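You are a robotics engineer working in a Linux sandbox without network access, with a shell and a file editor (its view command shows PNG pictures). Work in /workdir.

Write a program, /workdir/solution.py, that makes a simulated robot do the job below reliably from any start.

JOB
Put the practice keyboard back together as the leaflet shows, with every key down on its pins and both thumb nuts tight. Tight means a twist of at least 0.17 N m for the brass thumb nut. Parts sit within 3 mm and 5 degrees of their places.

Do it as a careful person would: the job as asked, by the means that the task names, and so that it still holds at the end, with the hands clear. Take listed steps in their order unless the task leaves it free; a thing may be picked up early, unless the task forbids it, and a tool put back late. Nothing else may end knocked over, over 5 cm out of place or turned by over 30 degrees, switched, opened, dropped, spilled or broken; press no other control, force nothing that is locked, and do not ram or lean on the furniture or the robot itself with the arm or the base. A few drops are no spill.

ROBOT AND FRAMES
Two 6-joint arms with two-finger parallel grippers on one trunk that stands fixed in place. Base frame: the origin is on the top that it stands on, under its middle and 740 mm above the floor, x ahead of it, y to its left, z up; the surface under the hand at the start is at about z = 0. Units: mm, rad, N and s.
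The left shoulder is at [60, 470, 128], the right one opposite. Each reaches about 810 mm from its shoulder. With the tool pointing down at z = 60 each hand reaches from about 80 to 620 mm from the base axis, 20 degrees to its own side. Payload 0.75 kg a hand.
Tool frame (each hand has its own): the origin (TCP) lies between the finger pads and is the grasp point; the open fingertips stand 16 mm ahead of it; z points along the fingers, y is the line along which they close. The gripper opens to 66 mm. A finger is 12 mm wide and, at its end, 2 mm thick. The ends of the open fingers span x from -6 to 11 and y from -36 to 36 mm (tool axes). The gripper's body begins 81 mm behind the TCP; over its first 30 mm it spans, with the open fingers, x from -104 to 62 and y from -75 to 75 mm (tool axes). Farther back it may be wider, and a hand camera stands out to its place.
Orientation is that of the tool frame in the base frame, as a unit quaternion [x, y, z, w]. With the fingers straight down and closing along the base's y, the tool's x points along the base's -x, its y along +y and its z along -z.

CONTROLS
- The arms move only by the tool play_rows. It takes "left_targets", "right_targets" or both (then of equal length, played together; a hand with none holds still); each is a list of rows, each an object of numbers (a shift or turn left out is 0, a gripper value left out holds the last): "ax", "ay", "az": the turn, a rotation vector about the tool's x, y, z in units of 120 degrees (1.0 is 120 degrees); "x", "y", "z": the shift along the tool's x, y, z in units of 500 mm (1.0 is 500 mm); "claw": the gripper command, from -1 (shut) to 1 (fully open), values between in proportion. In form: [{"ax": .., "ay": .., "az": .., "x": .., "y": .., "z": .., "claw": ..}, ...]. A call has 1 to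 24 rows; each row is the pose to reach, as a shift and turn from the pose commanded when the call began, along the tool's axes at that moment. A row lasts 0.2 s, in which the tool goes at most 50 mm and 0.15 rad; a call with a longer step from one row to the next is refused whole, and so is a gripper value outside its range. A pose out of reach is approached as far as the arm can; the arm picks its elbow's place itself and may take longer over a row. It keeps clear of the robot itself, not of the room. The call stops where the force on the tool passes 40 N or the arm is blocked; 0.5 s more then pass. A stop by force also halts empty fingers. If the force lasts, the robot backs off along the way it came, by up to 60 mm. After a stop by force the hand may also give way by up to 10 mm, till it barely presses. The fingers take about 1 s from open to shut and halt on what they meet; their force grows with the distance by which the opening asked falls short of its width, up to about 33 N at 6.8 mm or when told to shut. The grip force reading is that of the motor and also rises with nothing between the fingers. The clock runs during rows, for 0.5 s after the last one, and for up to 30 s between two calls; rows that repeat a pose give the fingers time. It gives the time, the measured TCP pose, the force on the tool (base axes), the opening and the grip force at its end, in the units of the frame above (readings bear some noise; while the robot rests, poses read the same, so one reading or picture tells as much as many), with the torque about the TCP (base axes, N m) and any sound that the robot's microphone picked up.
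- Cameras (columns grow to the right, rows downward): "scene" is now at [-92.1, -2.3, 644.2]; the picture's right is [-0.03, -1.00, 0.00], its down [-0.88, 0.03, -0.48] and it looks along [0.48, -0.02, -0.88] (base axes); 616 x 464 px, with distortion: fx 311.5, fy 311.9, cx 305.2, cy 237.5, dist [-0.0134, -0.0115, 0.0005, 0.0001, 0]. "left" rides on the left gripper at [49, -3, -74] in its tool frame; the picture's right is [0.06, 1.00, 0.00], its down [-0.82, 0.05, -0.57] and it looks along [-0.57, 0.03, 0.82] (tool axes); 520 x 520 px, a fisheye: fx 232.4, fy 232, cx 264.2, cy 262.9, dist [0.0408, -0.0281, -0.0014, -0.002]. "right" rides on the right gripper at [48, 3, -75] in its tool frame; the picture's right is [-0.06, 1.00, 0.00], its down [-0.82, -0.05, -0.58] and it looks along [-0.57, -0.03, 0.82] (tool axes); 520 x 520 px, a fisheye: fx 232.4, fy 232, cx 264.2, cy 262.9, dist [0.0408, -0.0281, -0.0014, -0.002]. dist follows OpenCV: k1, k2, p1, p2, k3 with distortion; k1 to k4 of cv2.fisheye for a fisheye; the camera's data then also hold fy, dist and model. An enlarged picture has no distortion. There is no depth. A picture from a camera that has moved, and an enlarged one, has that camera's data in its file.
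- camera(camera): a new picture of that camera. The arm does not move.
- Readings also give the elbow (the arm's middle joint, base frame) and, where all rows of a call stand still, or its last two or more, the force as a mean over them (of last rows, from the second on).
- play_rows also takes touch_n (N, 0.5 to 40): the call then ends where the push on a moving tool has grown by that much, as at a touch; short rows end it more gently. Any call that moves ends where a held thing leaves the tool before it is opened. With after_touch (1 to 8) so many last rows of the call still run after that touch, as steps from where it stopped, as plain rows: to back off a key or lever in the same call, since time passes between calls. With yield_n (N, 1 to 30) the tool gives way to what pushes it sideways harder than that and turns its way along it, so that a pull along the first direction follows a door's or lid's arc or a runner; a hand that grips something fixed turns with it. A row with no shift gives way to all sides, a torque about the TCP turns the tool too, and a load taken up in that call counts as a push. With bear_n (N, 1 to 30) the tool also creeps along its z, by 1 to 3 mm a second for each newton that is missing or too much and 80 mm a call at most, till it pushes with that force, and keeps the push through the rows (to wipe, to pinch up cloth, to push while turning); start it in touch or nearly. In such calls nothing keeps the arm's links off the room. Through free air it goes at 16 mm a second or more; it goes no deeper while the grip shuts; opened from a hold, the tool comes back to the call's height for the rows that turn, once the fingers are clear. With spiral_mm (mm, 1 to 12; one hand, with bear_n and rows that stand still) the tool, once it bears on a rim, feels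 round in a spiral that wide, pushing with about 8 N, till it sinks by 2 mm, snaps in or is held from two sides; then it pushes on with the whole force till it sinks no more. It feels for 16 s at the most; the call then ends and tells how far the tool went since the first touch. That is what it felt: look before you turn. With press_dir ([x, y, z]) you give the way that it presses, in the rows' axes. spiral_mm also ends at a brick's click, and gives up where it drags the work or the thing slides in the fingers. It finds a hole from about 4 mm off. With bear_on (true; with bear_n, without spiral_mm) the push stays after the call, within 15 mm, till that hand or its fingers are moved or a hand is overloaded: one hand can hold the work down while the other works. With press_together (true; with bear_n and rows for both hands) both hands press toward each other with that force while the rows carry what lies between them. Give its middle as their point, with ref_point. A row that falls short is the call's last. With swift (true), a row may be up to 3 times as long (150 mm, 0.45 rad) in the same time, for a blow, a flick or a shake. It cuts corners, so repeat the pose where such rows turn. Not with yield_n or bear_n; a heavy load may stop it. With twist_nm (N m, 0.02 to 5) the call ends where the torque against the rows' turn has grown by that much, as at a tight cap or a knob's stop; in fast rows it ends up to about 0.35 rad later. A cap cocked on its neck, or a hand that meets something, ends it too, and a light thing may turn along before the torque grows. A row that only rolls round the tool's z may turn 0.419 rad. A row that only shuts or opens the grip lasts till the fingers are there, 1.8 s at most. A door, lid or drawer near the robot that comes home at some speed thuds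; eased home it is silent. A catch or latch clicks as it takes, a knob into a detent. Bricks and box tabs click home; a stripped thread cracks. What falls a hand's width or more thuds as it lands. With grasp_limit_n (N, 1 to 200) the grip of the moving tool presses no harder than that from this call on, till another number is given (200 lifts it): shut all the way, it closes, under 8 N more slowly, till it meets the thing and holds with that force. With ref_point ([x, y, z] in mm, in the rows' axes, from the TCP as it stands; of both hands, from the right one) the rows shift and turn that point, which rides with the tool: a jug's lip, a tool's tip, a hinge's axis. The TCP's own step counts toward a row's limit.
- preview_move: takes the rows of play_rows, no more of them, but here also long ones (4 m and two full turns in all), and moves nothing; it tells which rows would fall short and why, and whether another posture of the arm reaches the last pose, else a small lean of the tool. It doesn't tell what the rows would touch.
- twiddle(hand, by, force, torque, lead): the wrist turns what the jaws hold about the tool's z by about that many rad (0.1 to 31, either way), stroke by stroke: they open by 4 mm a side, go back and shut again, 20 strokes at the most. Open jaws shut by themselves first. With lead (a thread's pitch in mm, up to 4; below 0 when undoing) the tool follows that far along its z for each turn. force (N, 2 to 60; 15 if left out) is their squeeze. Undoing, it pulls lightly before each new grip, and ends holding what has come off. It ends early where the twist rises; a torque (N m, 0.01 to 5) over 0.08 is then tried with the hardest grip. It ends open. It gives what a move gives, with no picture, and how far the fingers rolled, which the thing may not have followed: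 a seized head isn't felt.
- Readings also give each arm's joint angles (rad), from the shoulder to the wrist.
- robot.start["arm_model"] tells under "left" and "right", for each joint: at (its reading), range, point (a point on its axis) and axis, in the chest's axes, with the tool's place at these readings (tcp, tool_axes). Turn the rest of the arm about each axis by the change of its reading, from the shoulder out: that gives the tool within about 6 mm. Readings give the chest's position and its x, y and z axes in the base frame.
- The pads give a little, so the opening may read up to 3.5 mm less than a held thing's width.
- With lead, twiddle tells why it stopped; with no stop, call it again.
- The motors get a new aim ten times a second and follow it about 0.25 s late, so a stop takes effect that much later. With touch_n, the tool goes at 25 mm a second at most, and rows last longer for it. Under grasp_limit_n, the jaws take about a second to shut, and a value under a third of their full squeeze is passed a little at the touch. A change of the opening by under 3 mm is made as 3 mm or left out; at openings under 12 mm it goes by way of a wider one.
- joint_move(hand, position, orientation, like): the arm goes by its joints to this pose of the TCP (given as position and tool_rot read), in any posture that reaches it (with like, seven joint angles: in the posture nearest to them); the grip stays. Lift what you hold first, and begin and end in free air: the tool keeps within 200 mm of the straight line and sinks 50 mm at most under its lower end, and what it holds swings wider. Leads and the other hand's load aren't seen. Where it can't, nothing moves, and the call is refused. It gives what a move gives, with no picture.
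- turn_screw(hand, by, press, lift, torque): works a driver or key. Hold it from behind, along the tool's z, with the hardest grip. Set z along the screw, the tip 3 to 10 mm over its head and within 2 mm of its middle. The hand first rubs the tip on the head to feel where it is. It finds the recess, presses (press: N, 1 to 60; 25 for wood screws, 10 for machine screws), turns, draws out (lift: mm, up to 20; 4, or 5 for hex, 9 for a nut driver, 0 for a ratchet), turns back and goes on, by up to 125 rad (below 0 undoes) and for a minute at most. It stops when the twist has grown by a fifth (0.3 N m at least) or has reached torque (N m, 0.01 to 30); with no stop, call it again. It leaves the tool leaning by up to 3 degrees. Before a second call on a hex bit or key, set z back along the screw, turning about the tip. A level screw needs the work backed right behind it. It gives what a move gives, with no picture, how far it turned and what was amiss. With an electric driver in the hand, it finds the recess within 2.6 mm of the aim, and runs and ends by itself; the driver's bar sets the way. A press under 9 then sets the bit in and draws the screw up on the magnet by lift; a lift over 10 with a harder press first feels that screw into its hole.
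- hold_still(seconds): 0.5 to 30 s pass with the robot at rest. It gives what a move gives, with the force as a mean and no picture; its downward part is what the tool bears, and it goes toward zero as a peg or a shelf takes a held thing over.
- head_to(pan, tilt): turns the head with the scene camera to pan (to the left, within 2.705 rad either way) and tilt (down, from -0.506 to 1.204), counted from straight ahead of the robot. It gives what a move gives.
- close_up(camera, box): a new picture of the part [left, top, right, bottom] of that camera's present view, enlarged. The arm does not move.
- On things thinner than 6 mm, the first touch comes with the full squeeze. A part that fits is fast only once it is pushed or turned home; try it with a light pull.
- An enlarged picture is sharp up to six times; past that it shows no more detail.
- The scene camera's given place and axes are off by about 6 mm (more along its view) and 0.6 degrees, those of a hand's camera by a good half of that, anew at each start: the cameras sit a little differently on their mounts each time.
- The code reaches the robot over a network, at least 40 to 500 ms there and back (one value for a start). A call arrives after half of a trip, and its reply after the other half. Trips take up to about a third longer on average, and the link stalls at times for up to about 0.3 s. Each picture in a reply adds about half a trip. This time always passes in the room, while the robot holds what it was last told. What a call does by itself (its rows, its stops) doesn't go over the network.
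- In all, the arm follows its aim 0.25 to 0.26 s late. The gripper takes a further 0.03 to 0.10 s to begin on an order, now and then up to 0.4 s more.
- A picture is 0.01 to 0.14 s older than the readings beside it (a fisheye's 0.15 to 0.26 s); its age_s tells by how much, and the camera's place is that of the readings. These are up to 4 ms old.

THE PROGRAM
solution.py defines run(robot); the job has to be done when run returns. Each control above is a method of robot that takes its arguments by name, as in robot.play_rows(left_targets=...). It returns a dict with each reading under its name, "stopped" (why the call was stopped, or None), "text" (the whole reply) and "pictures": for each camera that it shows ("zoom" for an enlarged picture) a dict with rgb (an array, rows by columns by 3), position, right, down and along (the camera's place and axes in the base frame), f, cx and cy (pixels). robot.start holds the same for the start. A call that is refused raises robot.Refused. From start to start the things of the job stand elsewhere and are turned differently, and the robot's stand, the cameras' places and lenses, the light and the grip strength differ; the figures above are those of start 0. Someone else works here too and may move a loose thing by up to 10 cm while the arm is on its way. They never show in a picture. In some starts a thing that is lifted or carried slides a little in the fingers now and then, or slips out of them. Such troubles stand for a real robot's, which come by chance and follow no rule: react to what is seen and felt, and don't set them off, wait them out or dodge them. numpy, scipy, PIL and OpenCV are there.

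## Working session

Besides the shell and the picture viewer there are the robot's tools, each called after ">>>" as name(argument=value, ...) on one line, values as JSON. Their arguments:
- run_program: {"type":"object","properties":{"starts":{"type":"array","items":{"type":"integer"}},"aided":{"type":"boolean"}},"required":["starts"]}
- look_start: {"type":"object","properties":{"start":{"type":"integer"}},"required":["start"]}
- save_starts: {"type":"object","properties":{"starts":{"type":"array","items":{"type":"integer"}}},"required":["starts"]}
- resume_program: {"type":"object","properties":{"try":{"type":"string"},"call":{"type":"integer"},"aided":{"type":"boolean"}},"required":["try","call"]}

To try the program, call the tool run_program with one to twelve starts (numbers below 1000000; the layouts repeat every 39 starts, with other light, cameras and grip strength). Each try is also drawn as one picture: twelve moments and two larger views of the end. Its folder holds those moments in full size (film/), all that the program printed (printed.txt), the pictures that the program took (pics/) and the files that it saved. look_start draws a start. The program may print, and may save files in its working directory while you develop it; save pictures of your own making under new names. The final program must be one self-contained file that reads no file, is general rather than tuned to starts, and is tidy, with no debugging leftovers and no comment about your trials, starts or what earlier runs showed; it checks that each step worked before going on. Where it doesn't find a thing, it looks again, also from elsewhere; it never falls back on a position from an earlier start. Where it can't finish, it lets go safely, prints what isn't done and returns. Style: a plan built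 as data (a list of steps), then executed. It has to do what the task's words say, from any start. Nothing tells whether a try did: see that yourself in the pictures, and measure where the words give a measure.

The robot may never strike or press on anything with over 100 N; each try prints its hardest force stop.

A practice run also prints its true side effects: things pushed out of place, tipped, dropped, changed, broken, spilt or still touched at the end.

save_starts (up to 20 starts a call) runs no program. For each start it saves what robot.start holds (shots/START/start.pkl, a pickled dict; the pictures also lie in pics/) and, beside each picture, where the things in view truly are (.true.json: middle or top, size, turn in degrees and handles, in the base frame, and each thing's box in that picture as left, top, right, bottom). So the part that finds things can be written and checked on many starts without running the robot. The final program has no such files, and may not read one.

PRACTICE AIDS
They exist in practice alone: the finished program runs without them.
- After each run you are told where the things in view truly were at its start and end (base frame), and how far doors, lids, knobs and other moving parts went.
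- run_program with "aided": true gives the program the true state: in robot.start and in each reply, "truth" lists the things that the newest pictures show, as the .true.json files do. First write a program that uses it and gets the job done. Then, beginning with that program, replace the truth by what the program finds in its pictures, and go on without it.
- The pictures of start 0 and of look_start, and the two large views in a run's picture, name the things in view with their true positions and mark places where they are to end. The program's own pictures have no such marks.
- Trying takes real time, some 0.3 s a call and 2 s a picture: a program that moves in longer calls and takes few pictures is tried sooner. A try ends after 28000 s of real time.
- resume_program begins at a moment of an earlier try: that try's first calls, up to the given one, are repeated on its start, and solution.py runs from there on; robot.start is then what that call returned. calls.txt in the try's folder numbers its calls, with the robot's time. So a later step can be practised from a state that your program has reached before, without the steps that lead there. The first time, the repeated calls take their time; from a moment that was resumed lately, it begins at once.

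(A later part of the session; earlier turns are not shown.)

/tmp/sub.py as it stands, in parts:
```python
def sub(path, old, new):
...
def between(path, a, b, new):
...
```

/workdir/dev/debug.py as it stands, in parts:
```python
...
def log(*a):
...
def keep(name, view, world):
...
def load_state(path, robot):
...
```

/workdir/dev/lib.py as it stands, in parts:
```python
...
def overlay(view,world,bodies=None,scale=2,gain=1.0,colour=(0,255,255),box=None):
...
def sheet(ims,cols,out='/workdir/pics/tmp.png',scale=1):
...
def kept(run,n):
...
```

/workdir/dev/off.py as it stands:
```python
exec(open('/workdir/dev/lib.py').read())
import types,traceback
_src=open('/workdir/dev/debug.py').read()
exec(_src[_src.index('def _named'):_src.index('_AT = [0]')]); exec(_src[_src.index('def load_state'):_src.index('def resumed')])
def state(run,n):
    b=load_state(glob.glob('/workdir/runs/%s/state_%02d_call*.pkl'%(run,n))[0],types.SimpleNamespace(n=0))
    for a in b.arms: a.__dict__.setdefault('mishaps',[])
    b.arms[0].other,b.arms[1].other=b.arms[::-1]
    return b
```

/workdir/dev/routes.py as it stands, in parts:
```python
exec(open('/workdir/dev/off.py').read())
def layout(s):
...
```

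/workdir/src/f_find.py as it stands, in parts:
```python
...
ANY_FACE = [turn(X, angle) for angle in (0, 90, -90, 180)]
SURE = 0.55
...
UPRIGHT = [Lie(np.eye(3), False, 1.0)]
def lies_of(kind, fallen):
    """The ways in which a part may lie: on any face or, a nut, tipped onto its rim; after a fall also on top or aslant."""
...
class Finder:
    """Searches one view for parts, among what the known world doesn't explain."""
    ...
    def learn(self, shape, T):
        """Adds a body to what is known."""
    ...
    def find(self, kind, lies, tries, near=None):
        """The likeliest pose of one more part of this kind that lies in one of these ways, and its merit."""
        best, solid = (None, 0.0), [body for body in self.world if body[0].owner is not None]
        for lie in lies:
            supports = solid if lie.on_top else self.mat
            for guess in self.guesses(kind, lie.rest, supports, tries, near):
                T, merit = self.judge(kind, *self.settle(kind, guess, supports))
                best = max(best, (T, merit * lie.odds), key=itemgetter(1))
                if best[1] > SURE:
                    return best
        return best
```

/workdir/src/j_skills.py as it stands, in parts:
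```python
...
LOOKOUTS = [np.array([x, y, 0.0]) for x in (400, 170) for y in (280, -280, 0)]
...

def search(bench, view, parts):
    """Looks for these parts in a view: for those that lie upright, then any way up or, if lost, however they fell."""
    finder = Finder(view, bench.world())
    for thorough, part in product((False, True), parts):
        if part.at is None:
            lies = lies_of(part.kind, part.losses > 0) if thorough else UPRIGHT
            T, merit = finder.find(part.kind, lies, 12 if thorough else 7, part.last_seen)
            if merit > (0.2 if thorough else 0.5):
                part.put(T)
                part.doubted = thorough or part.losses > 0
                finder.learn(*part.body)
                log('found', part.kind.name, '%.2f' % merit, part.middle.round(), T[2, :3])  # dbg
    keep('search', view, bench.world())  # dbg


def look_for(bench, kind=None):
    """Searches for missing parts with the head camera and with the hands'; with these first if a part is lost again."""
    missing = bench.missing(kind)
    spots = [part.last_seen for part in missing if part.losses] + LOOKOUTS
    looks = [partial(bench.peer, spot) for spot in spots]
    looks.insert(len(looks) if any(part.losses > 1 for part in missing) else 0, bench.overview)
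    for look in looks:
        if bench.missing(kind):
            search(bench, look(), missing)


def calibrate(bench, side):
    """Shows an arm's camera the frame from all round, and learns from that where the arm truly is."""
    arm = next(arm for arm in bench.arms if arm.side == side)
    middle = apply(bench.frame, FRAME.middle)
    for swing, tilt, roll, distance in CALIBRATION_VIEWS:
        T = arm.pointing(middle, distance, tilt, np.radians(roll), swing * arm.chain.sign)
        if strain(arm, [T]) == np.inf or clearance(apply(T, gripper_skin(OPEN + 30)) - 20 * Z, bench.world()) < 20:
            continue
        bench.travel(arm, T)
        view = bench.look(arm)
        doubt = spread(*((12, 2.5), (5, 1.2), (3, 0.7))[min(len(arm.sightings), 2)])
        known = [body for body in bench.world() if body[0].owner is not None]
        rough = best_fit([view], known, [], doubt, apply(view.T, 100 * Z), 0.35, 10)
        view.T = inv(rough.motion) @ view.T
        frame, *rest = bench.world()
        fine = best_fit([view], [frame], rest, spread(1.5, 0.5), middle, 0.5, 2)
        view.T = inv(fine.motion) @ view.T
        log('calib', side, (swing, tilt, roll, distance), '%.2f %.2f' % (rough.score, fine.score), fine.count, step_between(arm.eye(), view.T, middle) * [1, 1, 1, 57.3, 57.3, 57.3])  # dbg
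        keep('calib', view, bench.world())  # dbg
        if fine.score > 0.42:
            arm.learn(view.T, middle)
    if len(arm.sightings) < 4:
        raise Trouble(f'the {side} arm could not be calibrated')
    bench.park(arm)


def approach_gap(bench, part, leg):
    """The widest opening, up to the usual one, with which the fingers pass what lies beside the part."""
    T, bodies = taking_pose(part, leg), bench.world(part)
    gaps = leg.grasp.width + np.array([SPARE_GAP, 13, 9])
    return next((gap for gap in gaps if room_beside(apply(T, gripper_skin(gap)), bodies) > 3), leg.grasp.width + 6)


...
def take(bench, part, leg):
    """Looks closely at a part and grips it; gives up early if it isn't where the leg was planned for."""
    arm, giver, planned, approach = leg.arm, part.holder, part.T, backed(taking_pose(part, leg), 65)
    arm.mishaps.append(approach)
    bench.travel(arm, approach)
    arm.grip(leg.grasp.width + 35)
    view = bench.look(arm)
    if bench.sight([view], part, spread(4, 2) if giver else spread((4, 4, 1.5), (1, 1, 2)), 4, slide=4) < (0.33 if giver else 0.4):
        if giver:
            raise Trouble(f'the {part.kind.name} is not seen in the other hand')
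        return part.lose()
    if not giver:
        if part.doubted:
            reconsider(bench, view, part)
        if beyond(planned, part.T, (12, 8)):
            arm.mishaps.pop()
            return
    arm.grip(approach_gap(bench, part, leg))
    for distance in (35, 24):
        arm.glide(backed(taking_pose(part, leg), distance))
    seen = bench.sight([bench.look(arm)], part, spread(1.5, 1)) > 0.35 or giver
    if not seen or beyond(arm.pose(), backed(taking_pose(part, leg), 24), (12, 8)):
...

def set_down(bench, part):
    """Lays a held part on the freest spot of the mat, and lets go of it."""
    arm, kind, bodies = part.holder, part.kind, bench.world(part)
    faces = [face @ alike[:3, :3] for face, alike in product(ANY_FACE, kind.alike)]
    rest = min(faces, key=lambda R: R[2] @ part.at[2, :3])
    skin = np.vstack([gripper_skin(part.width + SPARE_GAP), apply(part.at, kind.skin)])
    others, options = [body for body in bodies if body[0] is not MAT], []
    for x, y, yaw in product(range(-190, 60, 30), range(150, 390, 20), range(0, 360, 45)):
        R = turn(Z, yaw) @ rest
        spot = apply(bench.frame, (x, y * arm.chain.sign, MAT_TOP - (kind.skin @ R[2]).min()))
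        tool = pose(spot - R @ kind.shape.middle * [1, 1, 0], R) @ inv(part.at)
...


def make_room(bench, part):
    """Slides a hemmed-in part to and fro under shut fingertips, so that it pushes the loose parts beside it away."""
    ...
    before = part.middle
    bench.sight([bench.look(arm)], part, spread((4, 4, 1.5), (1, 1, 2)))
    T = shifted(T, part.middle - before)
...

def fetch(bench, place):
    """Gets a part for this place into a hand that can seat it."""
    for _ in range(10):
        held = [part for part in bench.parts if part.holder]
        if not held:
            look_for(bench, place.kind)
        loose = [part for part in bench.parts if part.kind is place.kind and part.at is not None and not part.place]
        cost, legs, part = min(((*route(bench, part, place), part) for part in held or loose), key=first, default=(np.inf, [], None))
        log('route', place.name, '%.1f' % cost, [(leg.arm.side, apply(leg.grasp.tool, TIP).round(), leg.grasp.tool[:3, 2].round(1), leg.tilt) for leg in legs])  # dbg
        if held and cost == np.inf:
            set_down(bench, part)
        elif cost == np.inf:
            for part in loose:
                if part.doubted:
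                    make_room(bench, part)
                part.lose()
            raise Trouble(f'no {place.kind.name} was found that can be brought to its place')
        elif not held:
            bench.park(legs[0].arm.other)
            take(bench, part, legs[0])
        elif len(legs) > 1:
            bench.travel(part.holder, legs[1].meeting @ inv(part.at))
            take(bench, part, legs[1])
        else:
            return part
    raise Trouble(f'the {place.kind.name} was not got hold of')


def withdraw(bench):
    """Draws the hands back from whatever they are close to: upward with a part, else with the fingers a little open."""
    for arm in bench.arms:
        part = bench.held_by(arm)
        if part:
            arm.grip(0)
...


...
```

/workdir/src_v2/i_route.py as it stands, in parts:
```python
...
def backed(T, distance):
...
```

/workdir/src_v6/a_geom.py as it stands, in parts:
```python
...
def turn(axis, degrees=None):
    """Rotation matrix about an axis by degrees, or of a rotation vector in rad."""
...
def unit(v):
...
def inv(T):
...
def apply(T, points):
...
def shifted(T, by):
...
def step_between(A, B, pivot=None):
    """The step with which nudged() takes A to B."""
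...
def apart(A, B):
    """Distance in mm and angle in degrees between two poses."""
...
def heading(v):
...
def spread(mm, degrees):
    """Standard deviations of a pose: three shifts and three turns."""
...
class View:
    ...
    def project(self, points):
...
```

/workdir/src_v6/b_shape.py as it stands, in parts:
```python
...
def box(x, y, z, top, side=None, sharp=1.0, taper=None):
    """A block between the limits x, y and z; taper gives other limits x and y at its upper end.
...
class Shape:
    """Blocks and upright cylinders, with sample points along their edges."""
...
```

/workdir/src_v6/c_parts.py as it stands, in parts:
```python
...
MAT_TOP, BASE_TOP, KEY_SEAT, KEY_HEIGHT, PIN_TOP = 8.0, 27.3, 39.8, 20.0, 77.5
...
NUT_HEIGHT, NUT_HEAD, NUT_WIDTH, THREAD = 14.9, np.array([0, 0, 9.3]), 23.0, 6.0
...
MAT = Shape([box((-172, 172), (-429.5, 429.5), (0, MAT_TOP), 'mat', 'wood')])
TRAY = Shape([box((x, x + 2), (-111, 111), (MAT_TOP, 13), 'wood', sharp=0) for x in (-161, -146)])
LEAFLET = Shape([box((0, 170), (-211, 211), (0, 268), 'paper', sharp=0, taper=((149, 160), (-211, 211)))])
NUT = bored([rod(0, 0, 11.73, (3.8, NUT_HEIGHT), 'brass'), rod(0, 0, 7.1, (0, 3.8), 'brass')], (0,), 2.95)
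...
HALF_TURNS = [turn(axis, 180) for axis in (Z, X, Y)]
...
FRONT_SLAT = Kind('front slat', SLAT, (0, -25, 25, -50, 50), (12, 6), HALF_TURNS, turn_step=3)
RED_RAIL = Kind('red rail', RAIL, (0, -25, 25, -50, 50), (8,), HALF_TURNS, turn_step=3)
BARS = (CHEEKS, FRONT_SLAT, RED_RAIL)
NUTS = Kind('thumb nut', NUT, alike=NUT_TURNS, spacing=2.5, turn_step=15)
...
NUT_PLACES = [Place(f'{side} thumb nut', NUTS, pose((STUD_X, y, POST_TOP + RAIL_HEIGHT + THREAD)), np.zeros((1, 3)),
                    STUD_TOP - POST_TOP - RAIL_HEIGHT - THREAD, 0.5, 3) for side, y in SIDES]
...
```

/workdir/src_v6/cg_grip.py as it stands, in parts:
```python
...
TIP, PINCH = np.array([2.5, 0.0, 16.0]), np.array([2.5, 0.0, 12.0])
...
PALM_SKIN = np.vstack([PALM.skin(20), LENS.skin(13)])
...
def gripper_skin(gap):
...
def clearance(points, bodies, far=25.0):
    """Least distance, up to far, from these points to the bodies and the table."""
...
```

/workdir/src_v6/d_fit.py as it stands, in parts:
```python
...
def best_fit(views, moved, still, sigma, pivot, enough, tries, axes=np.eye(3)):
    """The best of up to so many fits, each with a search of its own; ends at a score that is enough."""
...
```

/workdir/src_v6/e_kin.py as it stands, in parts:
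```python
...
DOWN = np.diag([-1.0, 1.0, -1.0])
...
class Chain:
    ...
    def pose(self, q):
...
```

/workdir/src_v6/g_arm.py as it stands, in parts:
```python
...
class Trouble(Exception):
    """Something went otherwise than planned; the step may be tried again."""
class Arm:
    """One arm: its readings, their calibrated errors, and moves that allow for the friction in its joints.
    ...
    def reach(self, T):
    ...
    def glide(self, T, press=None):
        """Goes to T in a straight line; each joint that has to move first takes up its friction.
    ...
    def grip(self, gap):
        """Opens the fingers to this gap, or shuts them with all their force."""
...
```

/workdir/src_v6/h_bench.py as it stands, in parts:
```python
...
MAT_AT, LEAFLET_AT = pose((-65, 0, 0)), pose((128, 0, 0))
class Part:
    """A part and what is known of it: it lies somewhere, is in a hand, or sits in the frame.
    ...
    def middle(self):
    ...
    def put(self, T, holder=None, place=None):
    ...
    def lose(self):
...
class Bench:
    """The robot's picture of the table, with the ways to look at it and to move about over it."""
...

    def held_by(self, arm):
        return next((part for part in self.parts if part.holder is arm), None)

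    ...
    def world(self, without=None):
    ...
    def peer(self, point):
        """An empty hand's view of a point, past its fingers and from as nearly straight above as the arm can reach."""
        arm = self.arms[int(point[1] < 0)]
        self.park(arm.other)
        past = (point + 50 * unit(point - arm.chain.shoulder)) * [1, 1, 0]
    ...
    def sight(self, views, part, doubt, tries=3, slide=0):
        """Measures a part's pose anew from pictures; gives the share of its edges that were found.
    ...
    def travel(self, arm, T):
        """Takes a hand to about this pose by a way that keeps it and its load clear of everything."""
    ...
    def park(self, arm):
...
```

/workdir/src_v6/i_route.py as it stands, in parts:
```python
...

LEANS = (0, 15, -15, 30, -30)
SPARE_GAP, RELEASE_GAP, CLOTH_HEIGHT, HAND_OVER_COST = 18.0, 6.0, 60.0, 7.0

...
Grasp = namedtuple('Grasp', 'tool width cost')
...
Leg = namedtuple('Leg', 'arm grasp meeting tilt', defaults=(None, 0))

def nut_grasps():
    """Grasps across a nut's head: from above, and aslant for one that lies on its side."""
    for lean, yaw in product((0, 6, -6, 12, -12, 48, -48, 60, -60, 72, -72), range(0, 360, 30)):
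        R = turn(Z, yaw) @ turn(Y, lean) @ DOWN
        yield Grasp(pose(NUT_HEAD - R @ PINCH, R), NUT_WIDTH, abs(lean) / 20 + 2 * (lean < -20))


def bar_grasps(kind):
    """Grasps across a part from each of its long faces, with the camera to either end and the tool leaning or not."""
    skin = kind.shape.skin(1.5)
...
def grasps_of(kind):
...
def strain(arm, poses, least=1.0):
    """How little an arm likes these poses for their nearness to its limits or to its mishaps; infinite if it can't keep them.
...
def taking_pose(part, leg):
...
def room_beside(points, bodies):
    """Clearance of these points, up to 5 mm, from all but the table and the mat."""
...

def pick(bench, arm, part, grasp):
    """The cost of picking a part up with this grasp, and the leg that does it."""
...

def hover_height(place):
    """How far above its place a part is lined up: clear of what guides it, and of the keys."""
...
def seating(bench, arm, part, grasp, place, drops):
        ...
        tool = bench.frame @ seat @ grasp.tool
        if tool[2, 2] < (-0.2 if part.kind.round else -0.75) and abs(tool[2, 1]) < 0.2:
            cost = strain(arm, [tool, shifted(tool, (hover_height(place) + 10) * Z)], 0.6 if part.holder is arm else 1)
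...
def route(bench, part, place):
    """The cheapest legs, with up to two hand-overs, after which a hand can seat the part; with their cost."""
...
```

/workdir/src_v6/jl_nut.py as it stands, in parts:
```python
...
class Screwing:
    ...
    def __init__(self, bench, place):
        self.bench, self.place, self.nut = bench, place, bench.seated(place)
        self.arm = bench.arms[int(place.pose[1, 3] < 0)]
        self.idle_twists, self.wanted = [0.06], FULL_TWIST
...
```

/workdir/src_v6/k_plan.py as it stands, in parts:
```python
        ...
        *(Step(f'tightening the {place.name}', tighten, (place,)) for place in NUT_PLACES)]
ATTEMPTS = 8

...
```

```bash
cd /workdir; cat > /tmp/n2.py <<'P'
exec(open('/workdir/dev/lib.py').read())
v,W=kept('035_start211',247); p=np.array([313,-438,15.])
W=[b for b in W if not (b[0] is NUT and np.linalg.norm(b[1][:3,3]-p)<60)]
T,m=Finder(v,W).find(NUTS,[lies_of(NUTS,False)[3]],5,p)
ims=[]
for n in (247,248,249,251,254):
    v,W=kept('035_start211',n); W=[b for b in W if not (b[0] is NUT and np.linalg.norm(b[1][:3,3]-p)<60)]
    r=best_fit([v],[(NUT,T)],W,spread((4,4,1.5),(1,1,2)),apply(T,NUT.middle),0.55,4)
    print(n,r.score,r.count,step_between(T,r.motion@T,apply(T,NUT.middle)))
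    u,w=v.project(np.array([p]))[0]
    ims.append(overlay(v,W+[(NUT,r.motion@T)],[len(W)],5,1.3,box=(u-30,w-30,u+30,w+30)))
sheet(ims,5)
P
python /tmp/n2.py; cat src/d_fit.py
```

```text
247 0.6328892244810026 41 [ 0.13  0.09  0.07  0.   -0.    0.  ]
248 0.4188297914580335 43 [-0.46 -0.94 -0.25  0.   -0.    0.  ]
249 0.4455405124339048 39 [-0.16 -1.43 -0.12 -0.   -0.    0.  ]
251 0.3885146642991368 39 [ 0.09 -1.34 -0.16  0.   -0.    0.  ]
254 0.39398240909171695 47 [-1.25 -2.18 -0.31  0.   -0.    0.  ]
# ------------------------------------------------------------ edge fitting

RANDOM = np.random.default_rng(0)
DARK, DIM = np.log(70), np.log(155)
TABLE = ((-80, -540), (720, 540))


class Edges:
    """The edge samples that one view should show of the world's first bodies, with the contrast across each."""

    def __init__(self, view, world, bodies, pitch=5.0, limit=900):
        self.view = view
        eye = view.T[:3, 3]
        found = []
        for index, (shape, T) in enumerate(world[:bodies]):
            points, facing = shape.edge_points(apply(inv(T), eye))
            pixels = view.project(apply(T, points))
            keep = np.flatnonzero(facing & view.shows(pixels, 4))
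            cell = (pixels[keep] // pitch).astype(np.int64)
            tag = ((shape.owner[keep] * 16 + shape.edge[keep]) * 512 + cell[:, 0]) * 512 + cell[:, 1]
            keep = keep[np.unique(tag, return_index=True)[1]]
            found.append((np.full(len(keep), index), keep, shape.owner[keep], apply(T, points[keep]),
                          shape.along[keep] @ T[:3, :3].T, shape.sharp[shape.owner[keep]]))
        body, sample, owner, points, along, sharp = (np.concatenate(column) for column in zip(*found))
        keep = np.sort(RANDOM.permutation(len(body))[:3 * limit])
        body, sample, owner, points, along, sharp = (c[keep] for c in (body, sample, owner, points, along, sharp))
        pixels = view.project(points)
        tangent = unit(view.project(points + 0.2 * along) - pixels)
        normal = tangent[:, ::-1] * [-1, 1]
        sides = view.rays(np.concatenate([pixels - 1.2 * normal, pixels + 1.2 * normal]))
        depth, met, solid, colour = (a.reshape(2, len(body), *a.shape[1:]) for a in trace(world, eye, sides))
        distance = np.linalg.norm(points - eye, axis=1)
        slack = 1.0 + 5 * distance / view.f[0]
        own = (met == body) & (solid == owner)
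        contrast = colour[1] - colour[0]
        strength = np.linalg.norm(contrast, axis=1)
        good = own.any(0) & (own | (depth > distance - slack)).all(0) & (depth > distance - 3 * slack).all(0)
        # Where dark wood stands before something as dark, shadows decide which side is the brighter.
        hue = contrast - contrast.mean(1, keepdims=True)
        dim = np.array([shape in (CHEEK, SLAT) for shape, _ in world[:bodies]])[body] & ~own.all(0) & (colour.max((0, 2)) < DIM)
        dim &= np.linalg.norm(hue, axis=1) < 0.3
        # What lies beyond the table may have any colour.
        ground = view.on_level(pixels, 0)[:, :2]
        room = (met < 0).any(0) & np.any((ground < TABLE[0]) | (ground > TABLE[1]), 1)
        sharp = sharp * np.where(room, 0.2, np.where(dim, 0.5, 1)) * np.where(colour.max((0, 2)) < DARK, 0.1, 1)
        hue[room], strength[dim | room] = 0, 0.3
        keep = np.flatnonzero(good & (strength > 0.2))
        keep = np.sort(keep[RANDOM.permutation(len(keep))[:limit]])
        self.body, self.sample, self.points, self.pixels = body[keep], sample[keep], points[keep], pixels[keep]
        self.tangent, self.normal, self.sharp = tangent[keep], normal[keep], sharp[keep]
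        self.contrast, self.hue, self.strength, self.dim = unit(contrast[keep]), hue[keep], strength[keep], (dim | room)[keep]
        self.shiny = np.array([shape is NUT for shape, _ in world[:bodies]])[self.body]
        self.scale = distance[keep] / view.f[0]
        self.slope = np.stack([np.sum((view.project(self.points + 0.1 * axis) - self.pixels) * self.normal, 1) * 10
                               for axis in np.eye(3)], 1)

    def __len__(self):
        return len(self.body)

    def jacobian(self, pivot):
        """Pixels that each sample moves across its edge for a step of its body."""
        return np.hstack([self.slope, np.cross(self.points - pivot, self.slope)])

    def profiles(self, reach):
        """Contrast of the expected kind at each whole pixel across each edge, out to reach.

        Polished brass mirrors what is round it: only its hue is to be counted on, not its brightness.
        """
        if not len(self):
            return np.zeros((0, 2 * reach + 1))
        offsets = np.arange(-reach - 1, reach + 2)
        line = self.pixels[:, None] + offsets[None, :, None] * self.normal[:, None]
        colours = sum(self.view.colours(line + t * self.tangent[:, None]) for t in (-1.3, 0, 1.3)) / 3
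        change = colours[:, 2:] - colours[:, :-2]
        size, colourful = np.linalg.norm(change, axis=2) + 1e-3, np.linalg.norm(self.hue, axis=1, keepdims=True)
        along, tint = (np.einsum('nsc,nc->ns', change, way) for way in (self.contrast, self.hue / np.maximum(colourful, 0.2)))
        along[self.dim] = np.hypot(change.sum(2) / np.sqrt(3), np.maximum(tint, 0))[self.dim]
        along[self.shiny] = (size * np.where(colourful > 0.45, np.clip(0.65 + tint / size, 0, 1), 0.85))[self.shiny]
        return np.maximum(along, 0) ** 3 / size ** 2 * self.view.shows(line[:, 1:-1], 1)

    def support(self, profiles):
        """Profiles as a share, from 0 to 1, of a convincing edge."""
        return (1 - np.exp(-(profiles / (0.05 + 0.1 * self.strength[:, None])) ** 1.5)) * np.where(self.shiny, 0.8, 1)[:, None]

    def match(self, reach):
        """Offset in pixels to the picture's edge at each sample, and how convincing it is."""
        profiles = self.profiles(reach + 1)
        left, mid, right = profiles[:, :-2], profiles[:, 1:-1], profiles[:, 2:]
        offsets = np.arange(-reach, reach + 1)
        merit = np.sqrt(mid) * ((mid >= left) & (mid > right)) / (1 + (offsets / (0.6 * reach)) ** 2)
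        rows, best = np.arange(len(self)), merit.argmax(1)
        a, b, c = left[rows, best], mid[rows, best], right[rows, best]
        fine = np.clip(0.5 * (c - a) / np.maximum(2 * b - a - c, 1e-6), -0.5, 0.5)
        return offsets[best] + fine, self.support(b[:, None])[:, 0] * (merit[rows, best] > 0)


def search_step(edge_sets, pivot, scale, rounds=6, count=500):
    """The step that lays most samples on edges, by a shrinking random search; scale's columns span likely steps."""
    J = np.vstack([e.jacobian(pivot) for e in edge_sets]) @ scale
    reach = int(np.clip(2.5 * np.percentile(np.linalg.norm(J, axis=1), 80), 4, 70))
    support = np.vstack([e.support(e.profiles(reach)) * e.sharp[:, None] for e in edge_sets]).astype(np.float32)
    support[:, [0, -1]] = 0
    base = np.arange(len(J))[:, None] * support.shape[1]
    steps, width = np.zeros((1, 6)), 1.0
    for _ in range(rounds):
        blur = max(0.7, 0.1 * reach * width)
        soft = cv2.GaussianBlur(cv2.dilate(support, np.ones((1, 2 * int(blur / 2) + 1))), (2 * int(2.5 * blur) + 1, 1), blur)
        parents = steps[RANDOM.integers(len(steps), size=count)]
        steps = np.vstack([steps, parents + width * RANDOM.normal(size=(count, 6))])
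        at = np.clip(np.rint(J @ steps.T) + reach, 0, 2 * reach).astype(int)
        merit = soft.ravel()[base + at].mean(0)
        merit *= 1 - 0.006 * np.sum(steps ** 2, 1)
        steps = steps[np.argsort(-merit)[:12]]
        width *= 0.52
    return scale @ steps[0]


Fit = namedtuple('Fit', 'motion score count')


def fit(views, moved, still, sigma, pivot, searches=1, limit=700, reaches=(5, 3, 2, 2), axes=np.eye(3)):
    """The motion that lays the edges of the moved bodies, taken as one, on those of the pictures.

    sigma is the spread of that motion along and about the axes, at the pivot.  The score is the share of the edges
    that were found; that of a single part is low as well if those edges leave it free to slide or turn some way.
    """
    total, scale = np.zeros(6), block_diag(axes, axes) * sigma
    prior = np.linalg.inv(scale @ scale.T)

    def edges_now(most):
        placed = [(shape, nudged(T, total, pivot)) for shape, T in moved] + still
        return [e for e in (Edges(view, placed + view.grippers, len(moved), limit=most) for view in views) if len(e)]

    def advanced(step):
        return np.r_[total[:3] + step[:3], turn_vector(turn(step[3:]) @ turn(total[3:]))]

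    score, count = 0.0, 0
    for attempt in range(searches):
        sets = edges_now(min(limit, 400 // len(views)))
        if sets:
            total = advanced(search_step(sets, pivot + total[:3], scale * 0.4 ** attempt))
    for reach in reaches:
        sets = edges_now(limit)
        if not sets:
            break
        J = np.vstack([e.jacobian(pivot + total[:3]) for e in sets])
        offset, belief = (np.concatenate(c) for c in zip(*(e.match(reach) for e in sets)))
        sharp = np.concatenate([e.sharp for e in sets])
        noise = np.concatenate([np.hypot(0.45, 0.12 / e.scale) for e in sets])
        step = np.zeros(6)
        for tolerance in (0.7 * reach, 0.4 * reach, 0.25 * reach, 0.25 * reach):
            miss = offset - J @ step
            weight = sharp * belief / (1 + (miss / np.maximum(tolerance, noise)) ** 2) ** 2 / noise ** 2 / 6
            step = np.linalg.solve(J.T @ (J * weight[:, None]) + prior, J.T @ (weight * offset) - prior @ total)
        total = advanced(step)
        miss = offset - J @ step
        found = belief * np.exp(-0.5 * (miss / (2 * noise)) ** 2)
        score = np.sum(sharp * found) / np.sum(sharp)
        if len(moved) == 1 and moved[0][0] not in (FRAME, MAT):
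            told, offered = (J.T @ (J * (share * sharp / noise ** 2 / 6)[:, None]) + np.diag(spread(2, 4) ** -2) for share in (found, 1))
            score = min(score, 0.12 + 2.5 * eigvalsh(told, offered)[0])
        count = len(J)
    return Fit(nudged(np.eye(4), total, pivot), score, count)


def best_fit(views, moved, still, sigma, pivot, enough, tries, axes=np.eye(3)):
    """The best of up to so many fits, each with a search of its own; ends at a score that is enough."""
    best = Fit(np.eye(4), 0.0, 0)
    for attempt in range(tries):
        result = fit(views, moved, still, sigma * (1 + 0.25 * attempt), pivot, searches=2 + (attempt > 0), axes=axes)
        if result.count >= 12 and result.score > best.score:
            best = result
        if best.score > enough:
            break
    return best


def slide_to_ends(view, body, still, doubt):
    """The shift along a bar that lays its ends on edges; they are too small a share of it for a fit to search for them."""
    edges, along, reach = Edges(view, [body] + still + view.grippers, 1, pitch=1.5, limit=5000), body[1][:3, 0], 60
    pace, shifts = edges.slope @ along, np.linspace(-2, 2, 161) * doubt
    ends = np.abs(pace) > 0.6 * np.linalg.norm(edges.slope, axis=1)
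    support = (edges.support(edges.profiles(reach)) * edges.sharp[:, None])[ends]
    at = np.clip(np.rint(pace[ends, None] * shifts) + reach, 0, 2 * reach).astype(int)
    merit = (np.take_along_axis(support, at, 1).sum(0) + 2) / (1 + 0.25 * (shifts / doubt) ** 2)
    return shifts[merit.argmax()] * along
```

View /workdir/pics/tmp.png

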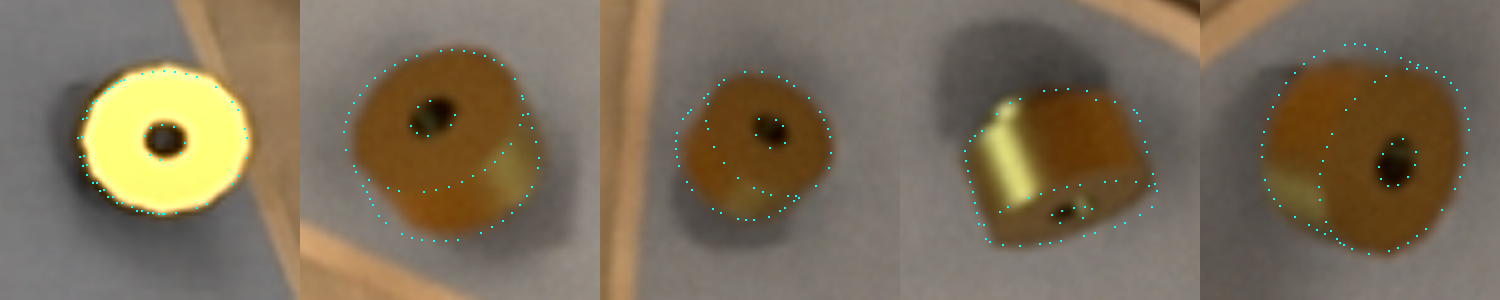

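```bash
cd /workdir; sed -i 's/spread((4,4,1.5),(1,1,2))/spread((4,4,1.5),(1,1,12))/' /tmp/n2.py; python /tmp/n2.py; python - <<'P'
exec(open('/tmp/sub.py').read())
f='c_parts.py'
sub(f,"""TRAY = Shape([box((x, x + 2), (-111, 111), (MAT_TOP, 13), 'wood', sharp=0) for x in (-161, -146)])""",
"""TRAY = Shape([box((x, x + 2), (-111, 111), (MAT_TOP, 13), 'wood', sharp=0) for x in (-161, -146)]
             + [box((-159, -146), (y, y + 2), (MAT_TOP, 13), 'wood', sharp=0) for y in (-111, 109)])""")
sub(f,"(0, -25, 25, -50, 50), (8,), HALF_TURNS","(0, -25, 25, -50, 50), (8, 5.5), HALF_TURNS")
f='i_route.py'
between(f,"def nut_grasps","def bar_grasps",'''def nut_grasps():
    """Grasps across a nut's head: from above, and for one that lies on its side or upside down, also at the full lean."""
    leans = [0, 6, -6, 12, -12, 90, -90, 180] + [lean - np.copysign(slant, lean) for lean in FULL_LEANS for slant in (90, 180)]
    for lean, yaw in product(leans, range(0, 360, 30)):
        R = turn(Z, yaw) @ turn(Y, lean) @ DOWN
        yield Grasp(pose(NUT_HEAD - 3 * (abs(lean) > 90) * Z - R @ PINCH, R), NUT_WIDTH, abs(lean) / 20)


''')
sub(f,"LEANS = (0, 15, -15, 30, -30)\n","""# How far in degrees the tool leans about its y in a grasp; and how far it can over the table, with its camera low and high.
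LEANS, FULL_LEANS = (0, 15, -15, 30, -30), (-45, 33)
""")
between(f,"def pick(bench","def hover_height",'''def stooping(bench, T):
    """How little a pose is liked for how low the hand's body is, most of all beside the mat, where other things lie."""
    points = apply(T, PALM_SKIN)
    beside = np.any(np.abs(apply(inv(bench.frame @ MAT_AT), points)) > MAT.bounds[1] + 1e3 * Z, 1)
    return max(0, np.max((CLOTH_HEIGHT - points[:, 2]) * np.where(beside, 0.6, 0.3)))


def pick(bench, arm, part, grasp):
    """The cost of picking a part up with this grasp, and the leg that does it."""
    best = np.inf, None
    for tilt in (0, 7, -7):
        leg = Leg(arm, grasp, tilt=tilt)
        T, cost = taking_pose(part, leg), grasp.cost + 0.3 * abs(tilt)
        cost += 12 * abs((part.T @ grasp.tool)[2, 1])
        if T[2, 2] < -0.69 and cost < best[0]:
            cost += strain(arm, [T, backed(T, 65), shifted(T, 45 * Z)]) + stooping(bench, T)
            if cost < best[0]:
                skin, shut = (apply(T, gripper_skin(grasp.width + spare)) for spare in (SPARE_GAP / 2, 2))
                bodies = bench.world(part)
                if clearance(skin, bodies, 1.0) > 0.3 and room_beside(shut, bench.fixtures) > 0.3:
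                    best = min(best, (cost + 0.8 * (5 - room_beside(skin, bodies)), leg), key=first)
    return best


def overlean(R):
    """By how many degrees a tool that is turned so leans farther than it can over the table."""
    lean = np.degrees(np.arctan2(R[2, 0], -R[2, 2]))
    return lean - np.clip(lean, *FULL_LEANS)


def rest_for(kind, tool):
    """The way up in which a part is laid down from this grasp: under the hand or, a nut, as nearly upright as can be."""
    if kind.round:
        rests = (turn(unit(tool[:3, 1] * [1, 1, 0]), angle) for angle in (0, 90, -90, 180))
        return next(R for R in rests if abs(overlean(R @ tool[:3, :3])) < 18)
    return min((face @ alike[:3, :3] for face, alike in product(ANY_FACE, kind.alike)), key=lambda R: R[2] @ tool[:3, 2])


def lifting(bench, part):
    """The best leg for a part that is only to be laid down anew, or None; a nut is to come a quarter turn nearer upright."""
    options = []
    for arm, grasp in product(bench.arms, grasps_of(part.kind)):
        cost, leg = pick(bench, arm, part, grasp)
        options.append((cost - 30 * part.kind.round * rest_for(part.kind, grasp.tool)[2, 2], leg))
    return min(options, key=first)[1]


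''')
sub(f,"if tool[2, 2] < (-0.2 if part.kind.round else -0.75) and","if tool[2, 2] < (-0.9 if part.kind.round else -0.75) and")
f='j_skills.py'
between(f,"def set_down","def make_room",'''def set_down(bench, part, place=None):
    """Lays a held part on the freest spot of the mat and lets go of it.

    A nut is laid where the arm beside its place can lean over it the other way, and is then looked for anew.
    """
    arm, kind, bodies = part.holder, part.kind, bench.world(part)
    taker = bench.arm_at(place.pose[:3, 3]) if place and kind.round else arm
    grasp, rest = inv(part.at), rest_for(kind, inv(part.at))
    grasp = grasp @ pose(PINCH, turn(Y, -overlean(rest @ grasp[:3, :3]))) @ pose(-PINCH)
    skin = np.vstack([gripper_skin(part.width + SPARE_GAP), apply(part.at, kind.skin)])
    others, options = [(shape, shifted(T, 25 * Z)) for shape, T in bodies if shape is not MAT], []
    for x, y, yaw in product(range(-180, 60, 30), range(-30, 390, 20), range(0, 360, 45)):
        R = turn(Z, yaw) @ rest
        spot = apply(bench.frame, (x, y * arm.chain.sign, MAT_TOP - (kind.skin @ R[2]).min()))
        laid = pose(spot - R @ kind.shape.middle * [1, 1, 0], R)
        tool = laid @ grasp
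        if (cost := strain(arm, [tool, shifted(tool, 60 * Z)])) < np.inf:
            if kind.round:
                back = turn(tool[:3, 1], np.sign(tool[2, 0]) * -np.ptp(FULL_LEANS) if rest[2, 2] < 0.5 else 0)
                again = pose(spot, back @ tool[:3, :3] if rest[2, 2] < 0.5 else turn(Z, yaw) @ DOWN)
                cost += min(strain(taker, [again, backed(again, 65)]), 15)
            options.append((cost + stooping(bench, tool) - clearance(apply(tool, skin) + 25 * Z, others), tool, laid))
    if not options:
        raise Trouble(f"the {kind.name} can't be set down")
    _, tool, laid = min(options, key=first)
    bench.travel(arm, shifted(tool, 60 * Z))
    for height in (45, 32, 22, 14, 7, 1):
        arm.glide(shifted(tool, height * Z), press=0)
        if arm.pose()[2, 3] > tool[2, 3] + height + 8:
            break
    arm.grip(part.width + SPARE_GAP)
    part.put(laid)
    part.doubted = True
    arm.glide(shifted(arm.pose(), 45 * Z))
    if kind.round:
        part.lose()


''')
P
```

```text
247 0.6409061138013746 39 [ 0.2   0.06  0.07 -0.   -0.    0.02]
248 0.5146321003992829 48 [ 0.47  0.78 -1.23  0.   -0.01  0.4 ]
249 0.47898717532287266 41 [-0.07 -1.29 -0.17 -0.   -0.    0.06]
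251 0.4686551557976591 35 [ 0.6  -1.83 -0.57 -0.   -0.01  0.16]
254 0.4595294932352366 47 [-0.72 -1.84 -0.65 -0.   -0.01  0.12]
```

```bash
cd /workdir; python - <<'P'
exec(open('/tmp/sub.py').read())
f='j_skills.py'
between(f,"def set_down","    skin = np.vstack([gripper_skin(part.width + SPARE_GAP)",'''def set_down(bench, part, place=None):
    """Lays a held part on the freest spot of the mat and lets go of it.

    A nut is laid where it can be taken from its top next, an upright one by the arm beside its place; which way up it
    came to rest is left for the head camera to see.
    """
    arm, kind, bodies = part.holder, part.kind, bench.world(part)
    grasp, rest = inv(part.at), rest_for(kind, inv(part.at))
    grasp = grasp @ pose(PINCH, turn(Y, -overlean(rest @ grasp[:3, :3]))) @ pose(-PINCH)
    taker = bench.arm_beside(place.pose[:3, 3]) if place and rest[2, 2] > 0.5 else arm
''')
between(f,"                back = turn(tool","                cost += min(strain(taker",'''                again = pose(spot, turn(Z, heading(R[:, 2])) @ turn(Y, FULL_LEANS[1] * np.hypot(*R[:2, 2])) @ DOWN)
''')
between(f,"def fetch","def withdraw",'''def fetch(bench, place):
    """Gets a part for this place into a hand that can seat it; one that can't be brought there as it lies is laid down anew."""
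    for _ in range(14):
        held = [part for part in bench.parts if part.holder]
        if not held:
            look_for(bench, place.kind)
        loose = [part for part in bench.parts if part.kind is place.kind and part.at is not None and not part.place]
        cost, legs, part = min(((*route(bench, part, place), part) for part in held or loose), key=first, default=(np.inf, [], None))
        log('route', place.name, '%.1f' % cost, [(leg.arm.side, apply(leg.grasp.tool, TIP).round(), leg.grasp.tool[:3, 2].round(1), leg.tilt) for leg in legs])  # dbg
        if cost == np.inf and not held:
            loose.sort(key=lambda part: apart(part.T, bench.frame @ place.pose)[0])
            legs, part = next((([leg], part) for part in loose if (leg := lifting(bench, part))), ([], None))
            log('route lift', [(leg.arm.side, apply(leg.grasp.tool, TIP).round(), leg.grasp.tool[:3, 2].round(1), leg.tilt) for leg in legs])  # dbg
        if held and cost == np.inf:
            set_down(bench, part, place)
        elif part is None:
            for part in loose:
                if part.doubted:
                    make_room(bench, part)
                part.lose()
            raise Trouble(f'no {place.kind.name} was found that the fingers can get at')
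        elif not held:
            bench.park(legs[0].arm.other)
            take(bench, part, legs[0])
        elif len(legs) > 1:
            bench.travel(part.holder, legs[1].meeting @ inv(part.at))
            take(bench, part, legs[1])
        else:
            return part
    raise Trouble(f'the {place.kind.name} was not got hold of')


''')
sub(f,"""    if bench.sight([view], part, spread(4, 2) if giver else spread((4, 4, 1.5), (1, 1, 2)), 4, slide=4) < (0.33 if giver else 0.4):""",
"""    if bench.sight([view], part, spread(4, 2) if giver else lying_doubt(part), 4, slide=4) < (0.33 if giver else 0.4):""")
sub(f,"        if part.doubted:\n            reconsider","        if part.doubted and not part.kind.round:\n            reconsider")
sub(f,"bench.sight([bench.look(arm)], part, spread((4, 4, 1.5), (1, 1, 2)))","bench.sight([bench.look(arm)], part, lying_doubt(part))")
sub(f,"def approach_gap",'''def lying_doubt(part):
    return spread((4, 4, 1.5), (1, 1, 12 if part.kind.round else 2))


def approach_gap''')
between(f,"def search(","def calibrate",'''def search(bench, view, parts):
    """Looks for these parts in a view: for those that lie upright, then any way up or, if lost, however they fell."""
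    finder = Finder(view, bench.world())
    for thorough, part in product((False, True), parts):
        if part.at is None and (thorough or not (part.kind.round and part.losses)):
            lies = lies_of(part.kind, part.losses > 0) if thorough else UPRIGHT
            T, merit = finder.find(part.kind, lies, 12 if thorough else 7, part.last_seen)
            if merit > (0.2 if thorough else 0.5):
                part.put(T)
                part.doubted = thorough or part.losses > 0
                finder.learn(*part.body)
                log('found', part.kind.name, '%.2f' % merit, part.middle.round(), T[2, :3])  # dbg
    keep('search', view, bench.world())  # dbg


def look_for(bench, kind=None):
    """Searches for missing parts with the head camera and with the hands'; with these first if a long one is lost again."""
    missing = bench.missing(kind)
    spots = [part.last_seen for part in missing if part.losses] + LOOKOUTS
    looks = [partial(bench.peer, spot) for spot in spots]
    looks.insert(len(looks) if any(part.losses > 1 and not part.kind.round for part in missing) else 0, bench.overview)
    for look in looks:
        if bench.missing(kind):
            search(bench, look(), missing)


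''')
f='f_find.py'
sub(f,"                if best[1] > SURE:","                if best[1] > SURE and not kind.round:")
f='h_bench.py'
sub(f,"    def held_by(self, arm):","""    def arm_beside(self, point):
        return self.arms[int(point[1] < 0)]

    def held_by(self, arm):""")
sub(f,"arm = self.arms[int(point[1] < 0)]\n        self.park","arm = self.arm_beside(point)\n        self.park")
sub('jl_nut.py',"bench.arms[int(place.pose[1, 3] < 0)]","bench.arm_beside(place.pose[:3, 3])")
P
sed -n '/^def set_down/,/^def make_room/p' src/j_skills.py; cat src/a_geom.py | sed -n 1,95p
```

```text
def set_down(bench, part, place=None):
    """Lays a held part on the freest spot of the mat and lets go of it.

    A nut is laid where it can be taken from its top next, an upright one by the arm beside its place; which way up it
    came to rest is left for the head camera to see.
    """
    arm, kind, bodies = part.holder, part.kind, bench.world(part)
    grasp, rest = inv(part.at), rest_for(kind, inv(part.at))
    grasp = grasp @ pose(PINCH, turn(Y, -overlean(rest @ grasp[:3, :3]))) @ pose(-PINCH)
    taker = bench.arm_beside(place.pose[:3, 3]) if place and rest[2, 2] > 0.5 else arm
    skin = np.vstack([gripper_skin(part.width + SPARE_GAP), apply(part.at, kind.skin)])
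    others, options = [(shape, shifted(T, 25 * Z)) for shape, T in bodies if shape is not MAT], []
    for x, y, yaw in product(range(-180, 60, 30), range(-30, 390, 20), range(0, 360, 45)):
        R = turn(Z, yaw) @ rest
        spot = apply(bench.frame, (x, y * arm.chain.sign, MAT_TOP - (kind.skin @ R[2]).min()))
        laid = pose(spot - R @ kind.shape.middle * [1, 1, 0], R)
        tool = laid @ grasp
        if (cost := strain(arm, [tool, shifted(tool, 60 * Z)])) < np.inf:
            if kind.round:
                again = pose(spot, turn(Z, heading(R[:, 2])) @ turn(Y, FULL_LEANS[1] * np.hypot(*R[:2, 2])) @ DOWN)
                cost += min(strain(taker, [again, backed(again, 65)]), 15)
            options.append((cost + stooping(bench, tool) - clearance(apply(tool, skin) + 25 * Z, others), tool, laid))
    if not options:
        raise Trouble(f"the {kind.name} can't be set down")
    _, tool, laid = min(options, key=first)
    bench.travel(arm, shifted(tool, 60 * Z))
    for height in (45, 32, 22, 14, 7, 1):
        arm.glide(shifted(tool, height * Z), press=0)
        if arm.pose()[2, 3] > tool[2, 3] + height + 8:
            break
    arm.grip(part.width + SPARE_GAP)
    part.put(laid)
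    part.doubted = True
    arm.glide(shifted(arm.pose(), 45 * Z))
    if kind.round:
        part.lose()


def make_room(bench, part):
"""Reassembles the practice keyboard in the order of its leaflet.

Every part and the key frame are known as small solid models.  Their poses are
measured by fitting the models' edges to the pictures of the head and hand
cameras; the soft arms are steered by those measurements.
"""
from collections import namedtuple
from functools import cache, partial
from itertools import product
from operator import itemgetter

import cv2
import numpy as np
from scipy.linalg import block_diag, eigvalsh
from scipy.optimize import least_squares, linprog
from scipy.spatial.transform import Rotation

# ---------------------------------------------------------------- geometry

X, Y, Z = np.eye(3)
first = itemgetter(0)


def turn(axis, degrees=None):
    """Rotation matrix about an axis by degrees, or of a rotation vector in rad."""
    vector = np.asarray(axis, float)
    if degrees is not None:
        vector = unit(vector) * np.radians(degrees)
    return cv2.Rodrigues(vector.reshape(3, 1).copy())[0]


def turn_vector(R):
    return Rotation.from_matrix(R).as_rotvec()


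def unit(v):
    v = np.asarray(v, float)
    return v / np.maximum(np.linalg.norm(v, axis=-1, keepdims=True), 1e-12)


def pose(p=(0, 0, 0), R=None):
    T = np.eye(4)
    T[:3, 3] = p
    if R is not None:
        T[:3, :3] = R
    return T


def inv(T):
    return pose(-T[:3, :3].T @ T[:3, 3], T[:3, :3].T)


def apply(T, points):
    return np.asarray(points, float) @ T[:3, :3].T + T[:3, 3]


def shifted(T, by):
    return pose(T[:3, 3] + by, T[:3, :3])


def backed(T, distance):
    return T @ pose(-distance * Z)


def nudged(T, step, pivot):
    """T after a shift step[:3] and a turn step[3:] about the pivot."""
    R = turn(step[3:])
    return pose(R @ (T[:3, 3] - pivot) + pivot + step[:3], R @ T[:3, :3])


def step_between(A, B, pivot=None):
    """The step with which nudged() takes A to B."""
    pivot = A[:3, 3] if pivot is None else pivot
    D = B @ inv(A)
    return np.r_[apply(D, pivot) - pivot, turn_vector(D[:3, :3])]


def apart(A, B):
    """Distance in mm and angle in degrees between two poses."""
    step = step_between(A, B)
    return np.linalg.norm(step[:3]), np.degrees(np.linalg.norm(step[3:]))


def beyond(A, B, limits):
    """Whether two poses are farther apart than so many mm or so many degrees."""
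    return bool(np.any(np.array(apart(A, B)) > limits))


def blend(A, B, share):
    return nudged(A, step_between(A, B) * share, A[:3, 3])


def heading(v):
    return np.degrees(np.arctan2(v[1], v[0]))
```

```bash
cd /workdir; python - <<'P'
exec(open('/tmp/sub.py').read())
sub('j_skills.py',"range(-180, 60, 30), range(-30, 390, 20), range","range(-180, 60, 30), range(-30 if kind.round else 150, 390, 20), range")
sub('k_plan.py',"ATTEMPTS = 8","ATTEMPTS = 10")
P
ls runs/035_start211/state_21*; cat > /tmp/n3.py <<'P'
exec(open('/workdir/dev/off.py').read())
b=load_state('/workdir/runs/035_start211/state_21_call834.pkl',types.SimpleNamespace(n=0)); b.arms[0].other,b.arms[1].other=b.arms[::-1]
Bench.travel=lambda s,arm,T: setattr(arm,'q',arm.reach(T))
Arm.glide=lambda s,T,press=None: setattr(s,'q',s.reach(T))
Arm.grip=lambda s,g: None
laid=[]
Part.lose=lambda s: None
nuts=[p for p in b.parts if p.kind is NUTS]; place=NUT_PLACES[0]
lean=lambda T: round(np.degrees(np.arctan2(T[2,0],-T[2,2])))
def trial(part,T):
    part.put(T); print('START',part.middle.round(),T[:3,2].round(1),end=' ')
    for k in range(5):
        t=time.time(); c,legs=route(b,part,place)
        if c<np.inf: print('route %.1f'%c, legs[0].arm.side, lean(taking_pose(part,legs[0]))); return
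        leg=lifting(b,part)
        if not leg: print('NO PICK'); return
        T=taking_pose(part,leg); leg.arm.q=leg.arm.reach(T); part.put(part.T,leg.arm); part.width=23
        set_down(b,part,place); print('|',leg.arm.side,lean(T),lean(leg.arm.pose()),'->',part.middle.round(),part.T[:3,2].round(1),'%.0fs'%(time.time()-t),end=' ')
    print('ENDLESS')
n=nuts[0] if nuts[0].middle[1]>0 else nuts[1]
rng=np.random.default_rng(1)
def lay(x,y,a,yaw):
    R=turn(Z,yaw)@turn(X,a); z=8*(abs(y+20)<429 and abs(x-338)<172)-(NUTS.skin@R[2]).min(); return pose((x,y,z),R)
trial(n,n.T)
for a in (180,90,90,90,39):
    for x,y in ((274,382),(330,200),(480,330),(215,60),(300,-300)):
        trial(n,lay(x,y,a,rng.uniform(0,360)))
trial(n,lay(300,-300,0,0))
P
python /tmp/n3.py | sed 's/  */ /g;s/\[ /[/g;s/\. / /g;s/\.\]/]/g'
```

```text
runs/035_start211/state_21_call789.pkl
runs/035_start211/state_21_call812.pkl
runs/035_start211/state_21_call834.pkl
runs/035_start211/state_21_call842.pkl
runs/035_start211/state_21_call862.pkl
runs/035_start211/state_21_call877.pkl
runs/035_start211/state_21_call892.pkl
runs/035_start211/state_21_call912.pkl
START [274 382 15] [-0 0 -1] | left 33 -45 -> [214 322 21] [-1 -0.3 0 ] 3s | left 33 -45 -> [214 342 16] [0 0 1] 3s route 0.0 left 0
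START [274 382 15] [-0 0 -1] | left 33 -45 -> [214 322 21] [0.3 1 0 ] 3s | left 33 -45 -> [214 342 16] [0 0 1] 3s route 0.0 left 0
START [330 200 15] [-0 -0 -1] | left 33 -45 -> [214 322 21] [-1 -0.3 -0 ] 3s | left 33 -45 -> [214 342 16] [0 0 1] 3s route 0.0 left 0
START [480 330 15] [0 -0 -1] | left 33 -45 -> [214 322 21] [-1 -0.3 0 ] 3s | left 33 -45 -> [214 342 16] [0 0 1] 3s route 0.0 left 0
START [215 60 15] [-0 -0 -1] | left 33 -45 -> [214 322 21] [-1 -0.3 0 ] 4s | left 33 -45 -> [214 342 16] [0 0 1] 3s route 0.0 left 0
START [300 -300 15] [0 0 -1] | right 33 -45 -> [219 -198 20] [-0.3 1 -0 ] 3s | right -45 33 -> [219 -198 16] [0 0 1] 4s | right 0 0 -> [217 2 16] [0 0 1] 4s route 0.0 left 0
START [277 389 20] [0.5 0.9 0 ] | left 33 -45 -> [244 342 16] [0 0 1] 3s route 0.0 left 0
START [323 197 20] [-0.9 -0.5 0 ] | left 33 -45 -> [244 342 16] [0 0 1] 3s route 0.0 left 0
START [484 336 20] [0.5 0.8 0 ] | left 33 -45 -> [244 342 16] [0 0 1] 3s route 0.0 left 0
START [213 67 20] [-0.3 1 0 ] | left -45 33 -> [214 342 16] [0 0 1] 4s route 0.0 left 0
START [301 -307 20] [0.2 -1 0 ] | right 33 -45 -> [219 -198 16] [0 0 1] 3s | right 0 0 -> [218 -58 16] [0 0 1] 4s route 0.0 left 0
START [267 382 20] [-1 -0 0] | left 0 0 -> [216 162 21] [-0 -1 0] 4s | left 33 -45 -> [244 342 16] [0 0 1] 3s route 0.0 left 0
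START [328 207 20] [-0.2 1 0 ] | left 33 -45 -> [244 342 16] [0 0 1] 3s route 0.0 left 0
START [487 334 20] [0.9 0.5 0 ] | left 33 -45 -> [244 342 16] [0 0 1] 3s route 0.0 left 0
START [208 58 20] [-1 -0.2 0 ] | left 0 0 -> [216 162 21] [-0 -1 0] 4s | left 33 -45 -> [244 342 16] [0 0 1] 3s route 0.0 left 0
START [307 -298 20] [0.9 0.3 0 ] | right 33 -45 -> [219 -198 16] [0 0 1] 3s | right 0 0 -> [218 -58 16] [0 0 1] 4s route 0.0 left 0
START [276 389 20] [0.3 1 0 ] | left 33 -45 -> [244 342 16] [0 0 1] 3s route 0.0 left 0
START [336 195 20] [0.7 -0.7 0 ] | left 0 0 -> [216 142 21] [0.7 -0.7 0 ] 4s | left 0 0 -> [216 142 21] [0.7 -0.7 0 ] 4s | left 0 0 -> [216 142 21] [0.7 -0.7 0 ] 4s | left 0 0 -> [216 142 21] [0.7 -0.7 0 ] 4s | left 0 0 -> [216 142 21] [0.7 -0.7 0 ] 4s ENDLESS
START [484 336 20] [0.6 0.8 0 ] | left 33 -45 -> [244 342 16] [0 0 1] 3s route 0.0 left 0
START [222 58 20] [1 -0.3 0 ] | left 0 0 -> [216 162 21] [-0 -1 0] 4s | left 33 -45 -> [244 342 16] [0 0 1] 3s route 0.0 left 0
START [307 -299 20] [1 0.1 0 ] | right 33 -45 -> [219 -198 16] [0 0 1] 3s | right 0 0 -> [218 -58 16] [0 0 1] 4s route 0.0 left 0
START [269 382 18] [-0.6 -0 0.8] route 0.6 left -27
START [335 201 18] [0.6 0.1 0.8] route 0.6 left -27
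START [480 335 18] [0.1 0.6 0.8] route 0.6 left -27
START [214 55 18] [-0.1 -0.6 0.8] route 0.6 left -27
START [299 -305 18] [-0.2 -0.6 0.8] | right -27 12 -> [218 -58 16] [0 0 1] 4s route 0.0 left 0
START [300 -300 15] [0 0 1] | right 0 0 -> [218 -58 16] [0 0 1] 4s route 0.0 left 0
```

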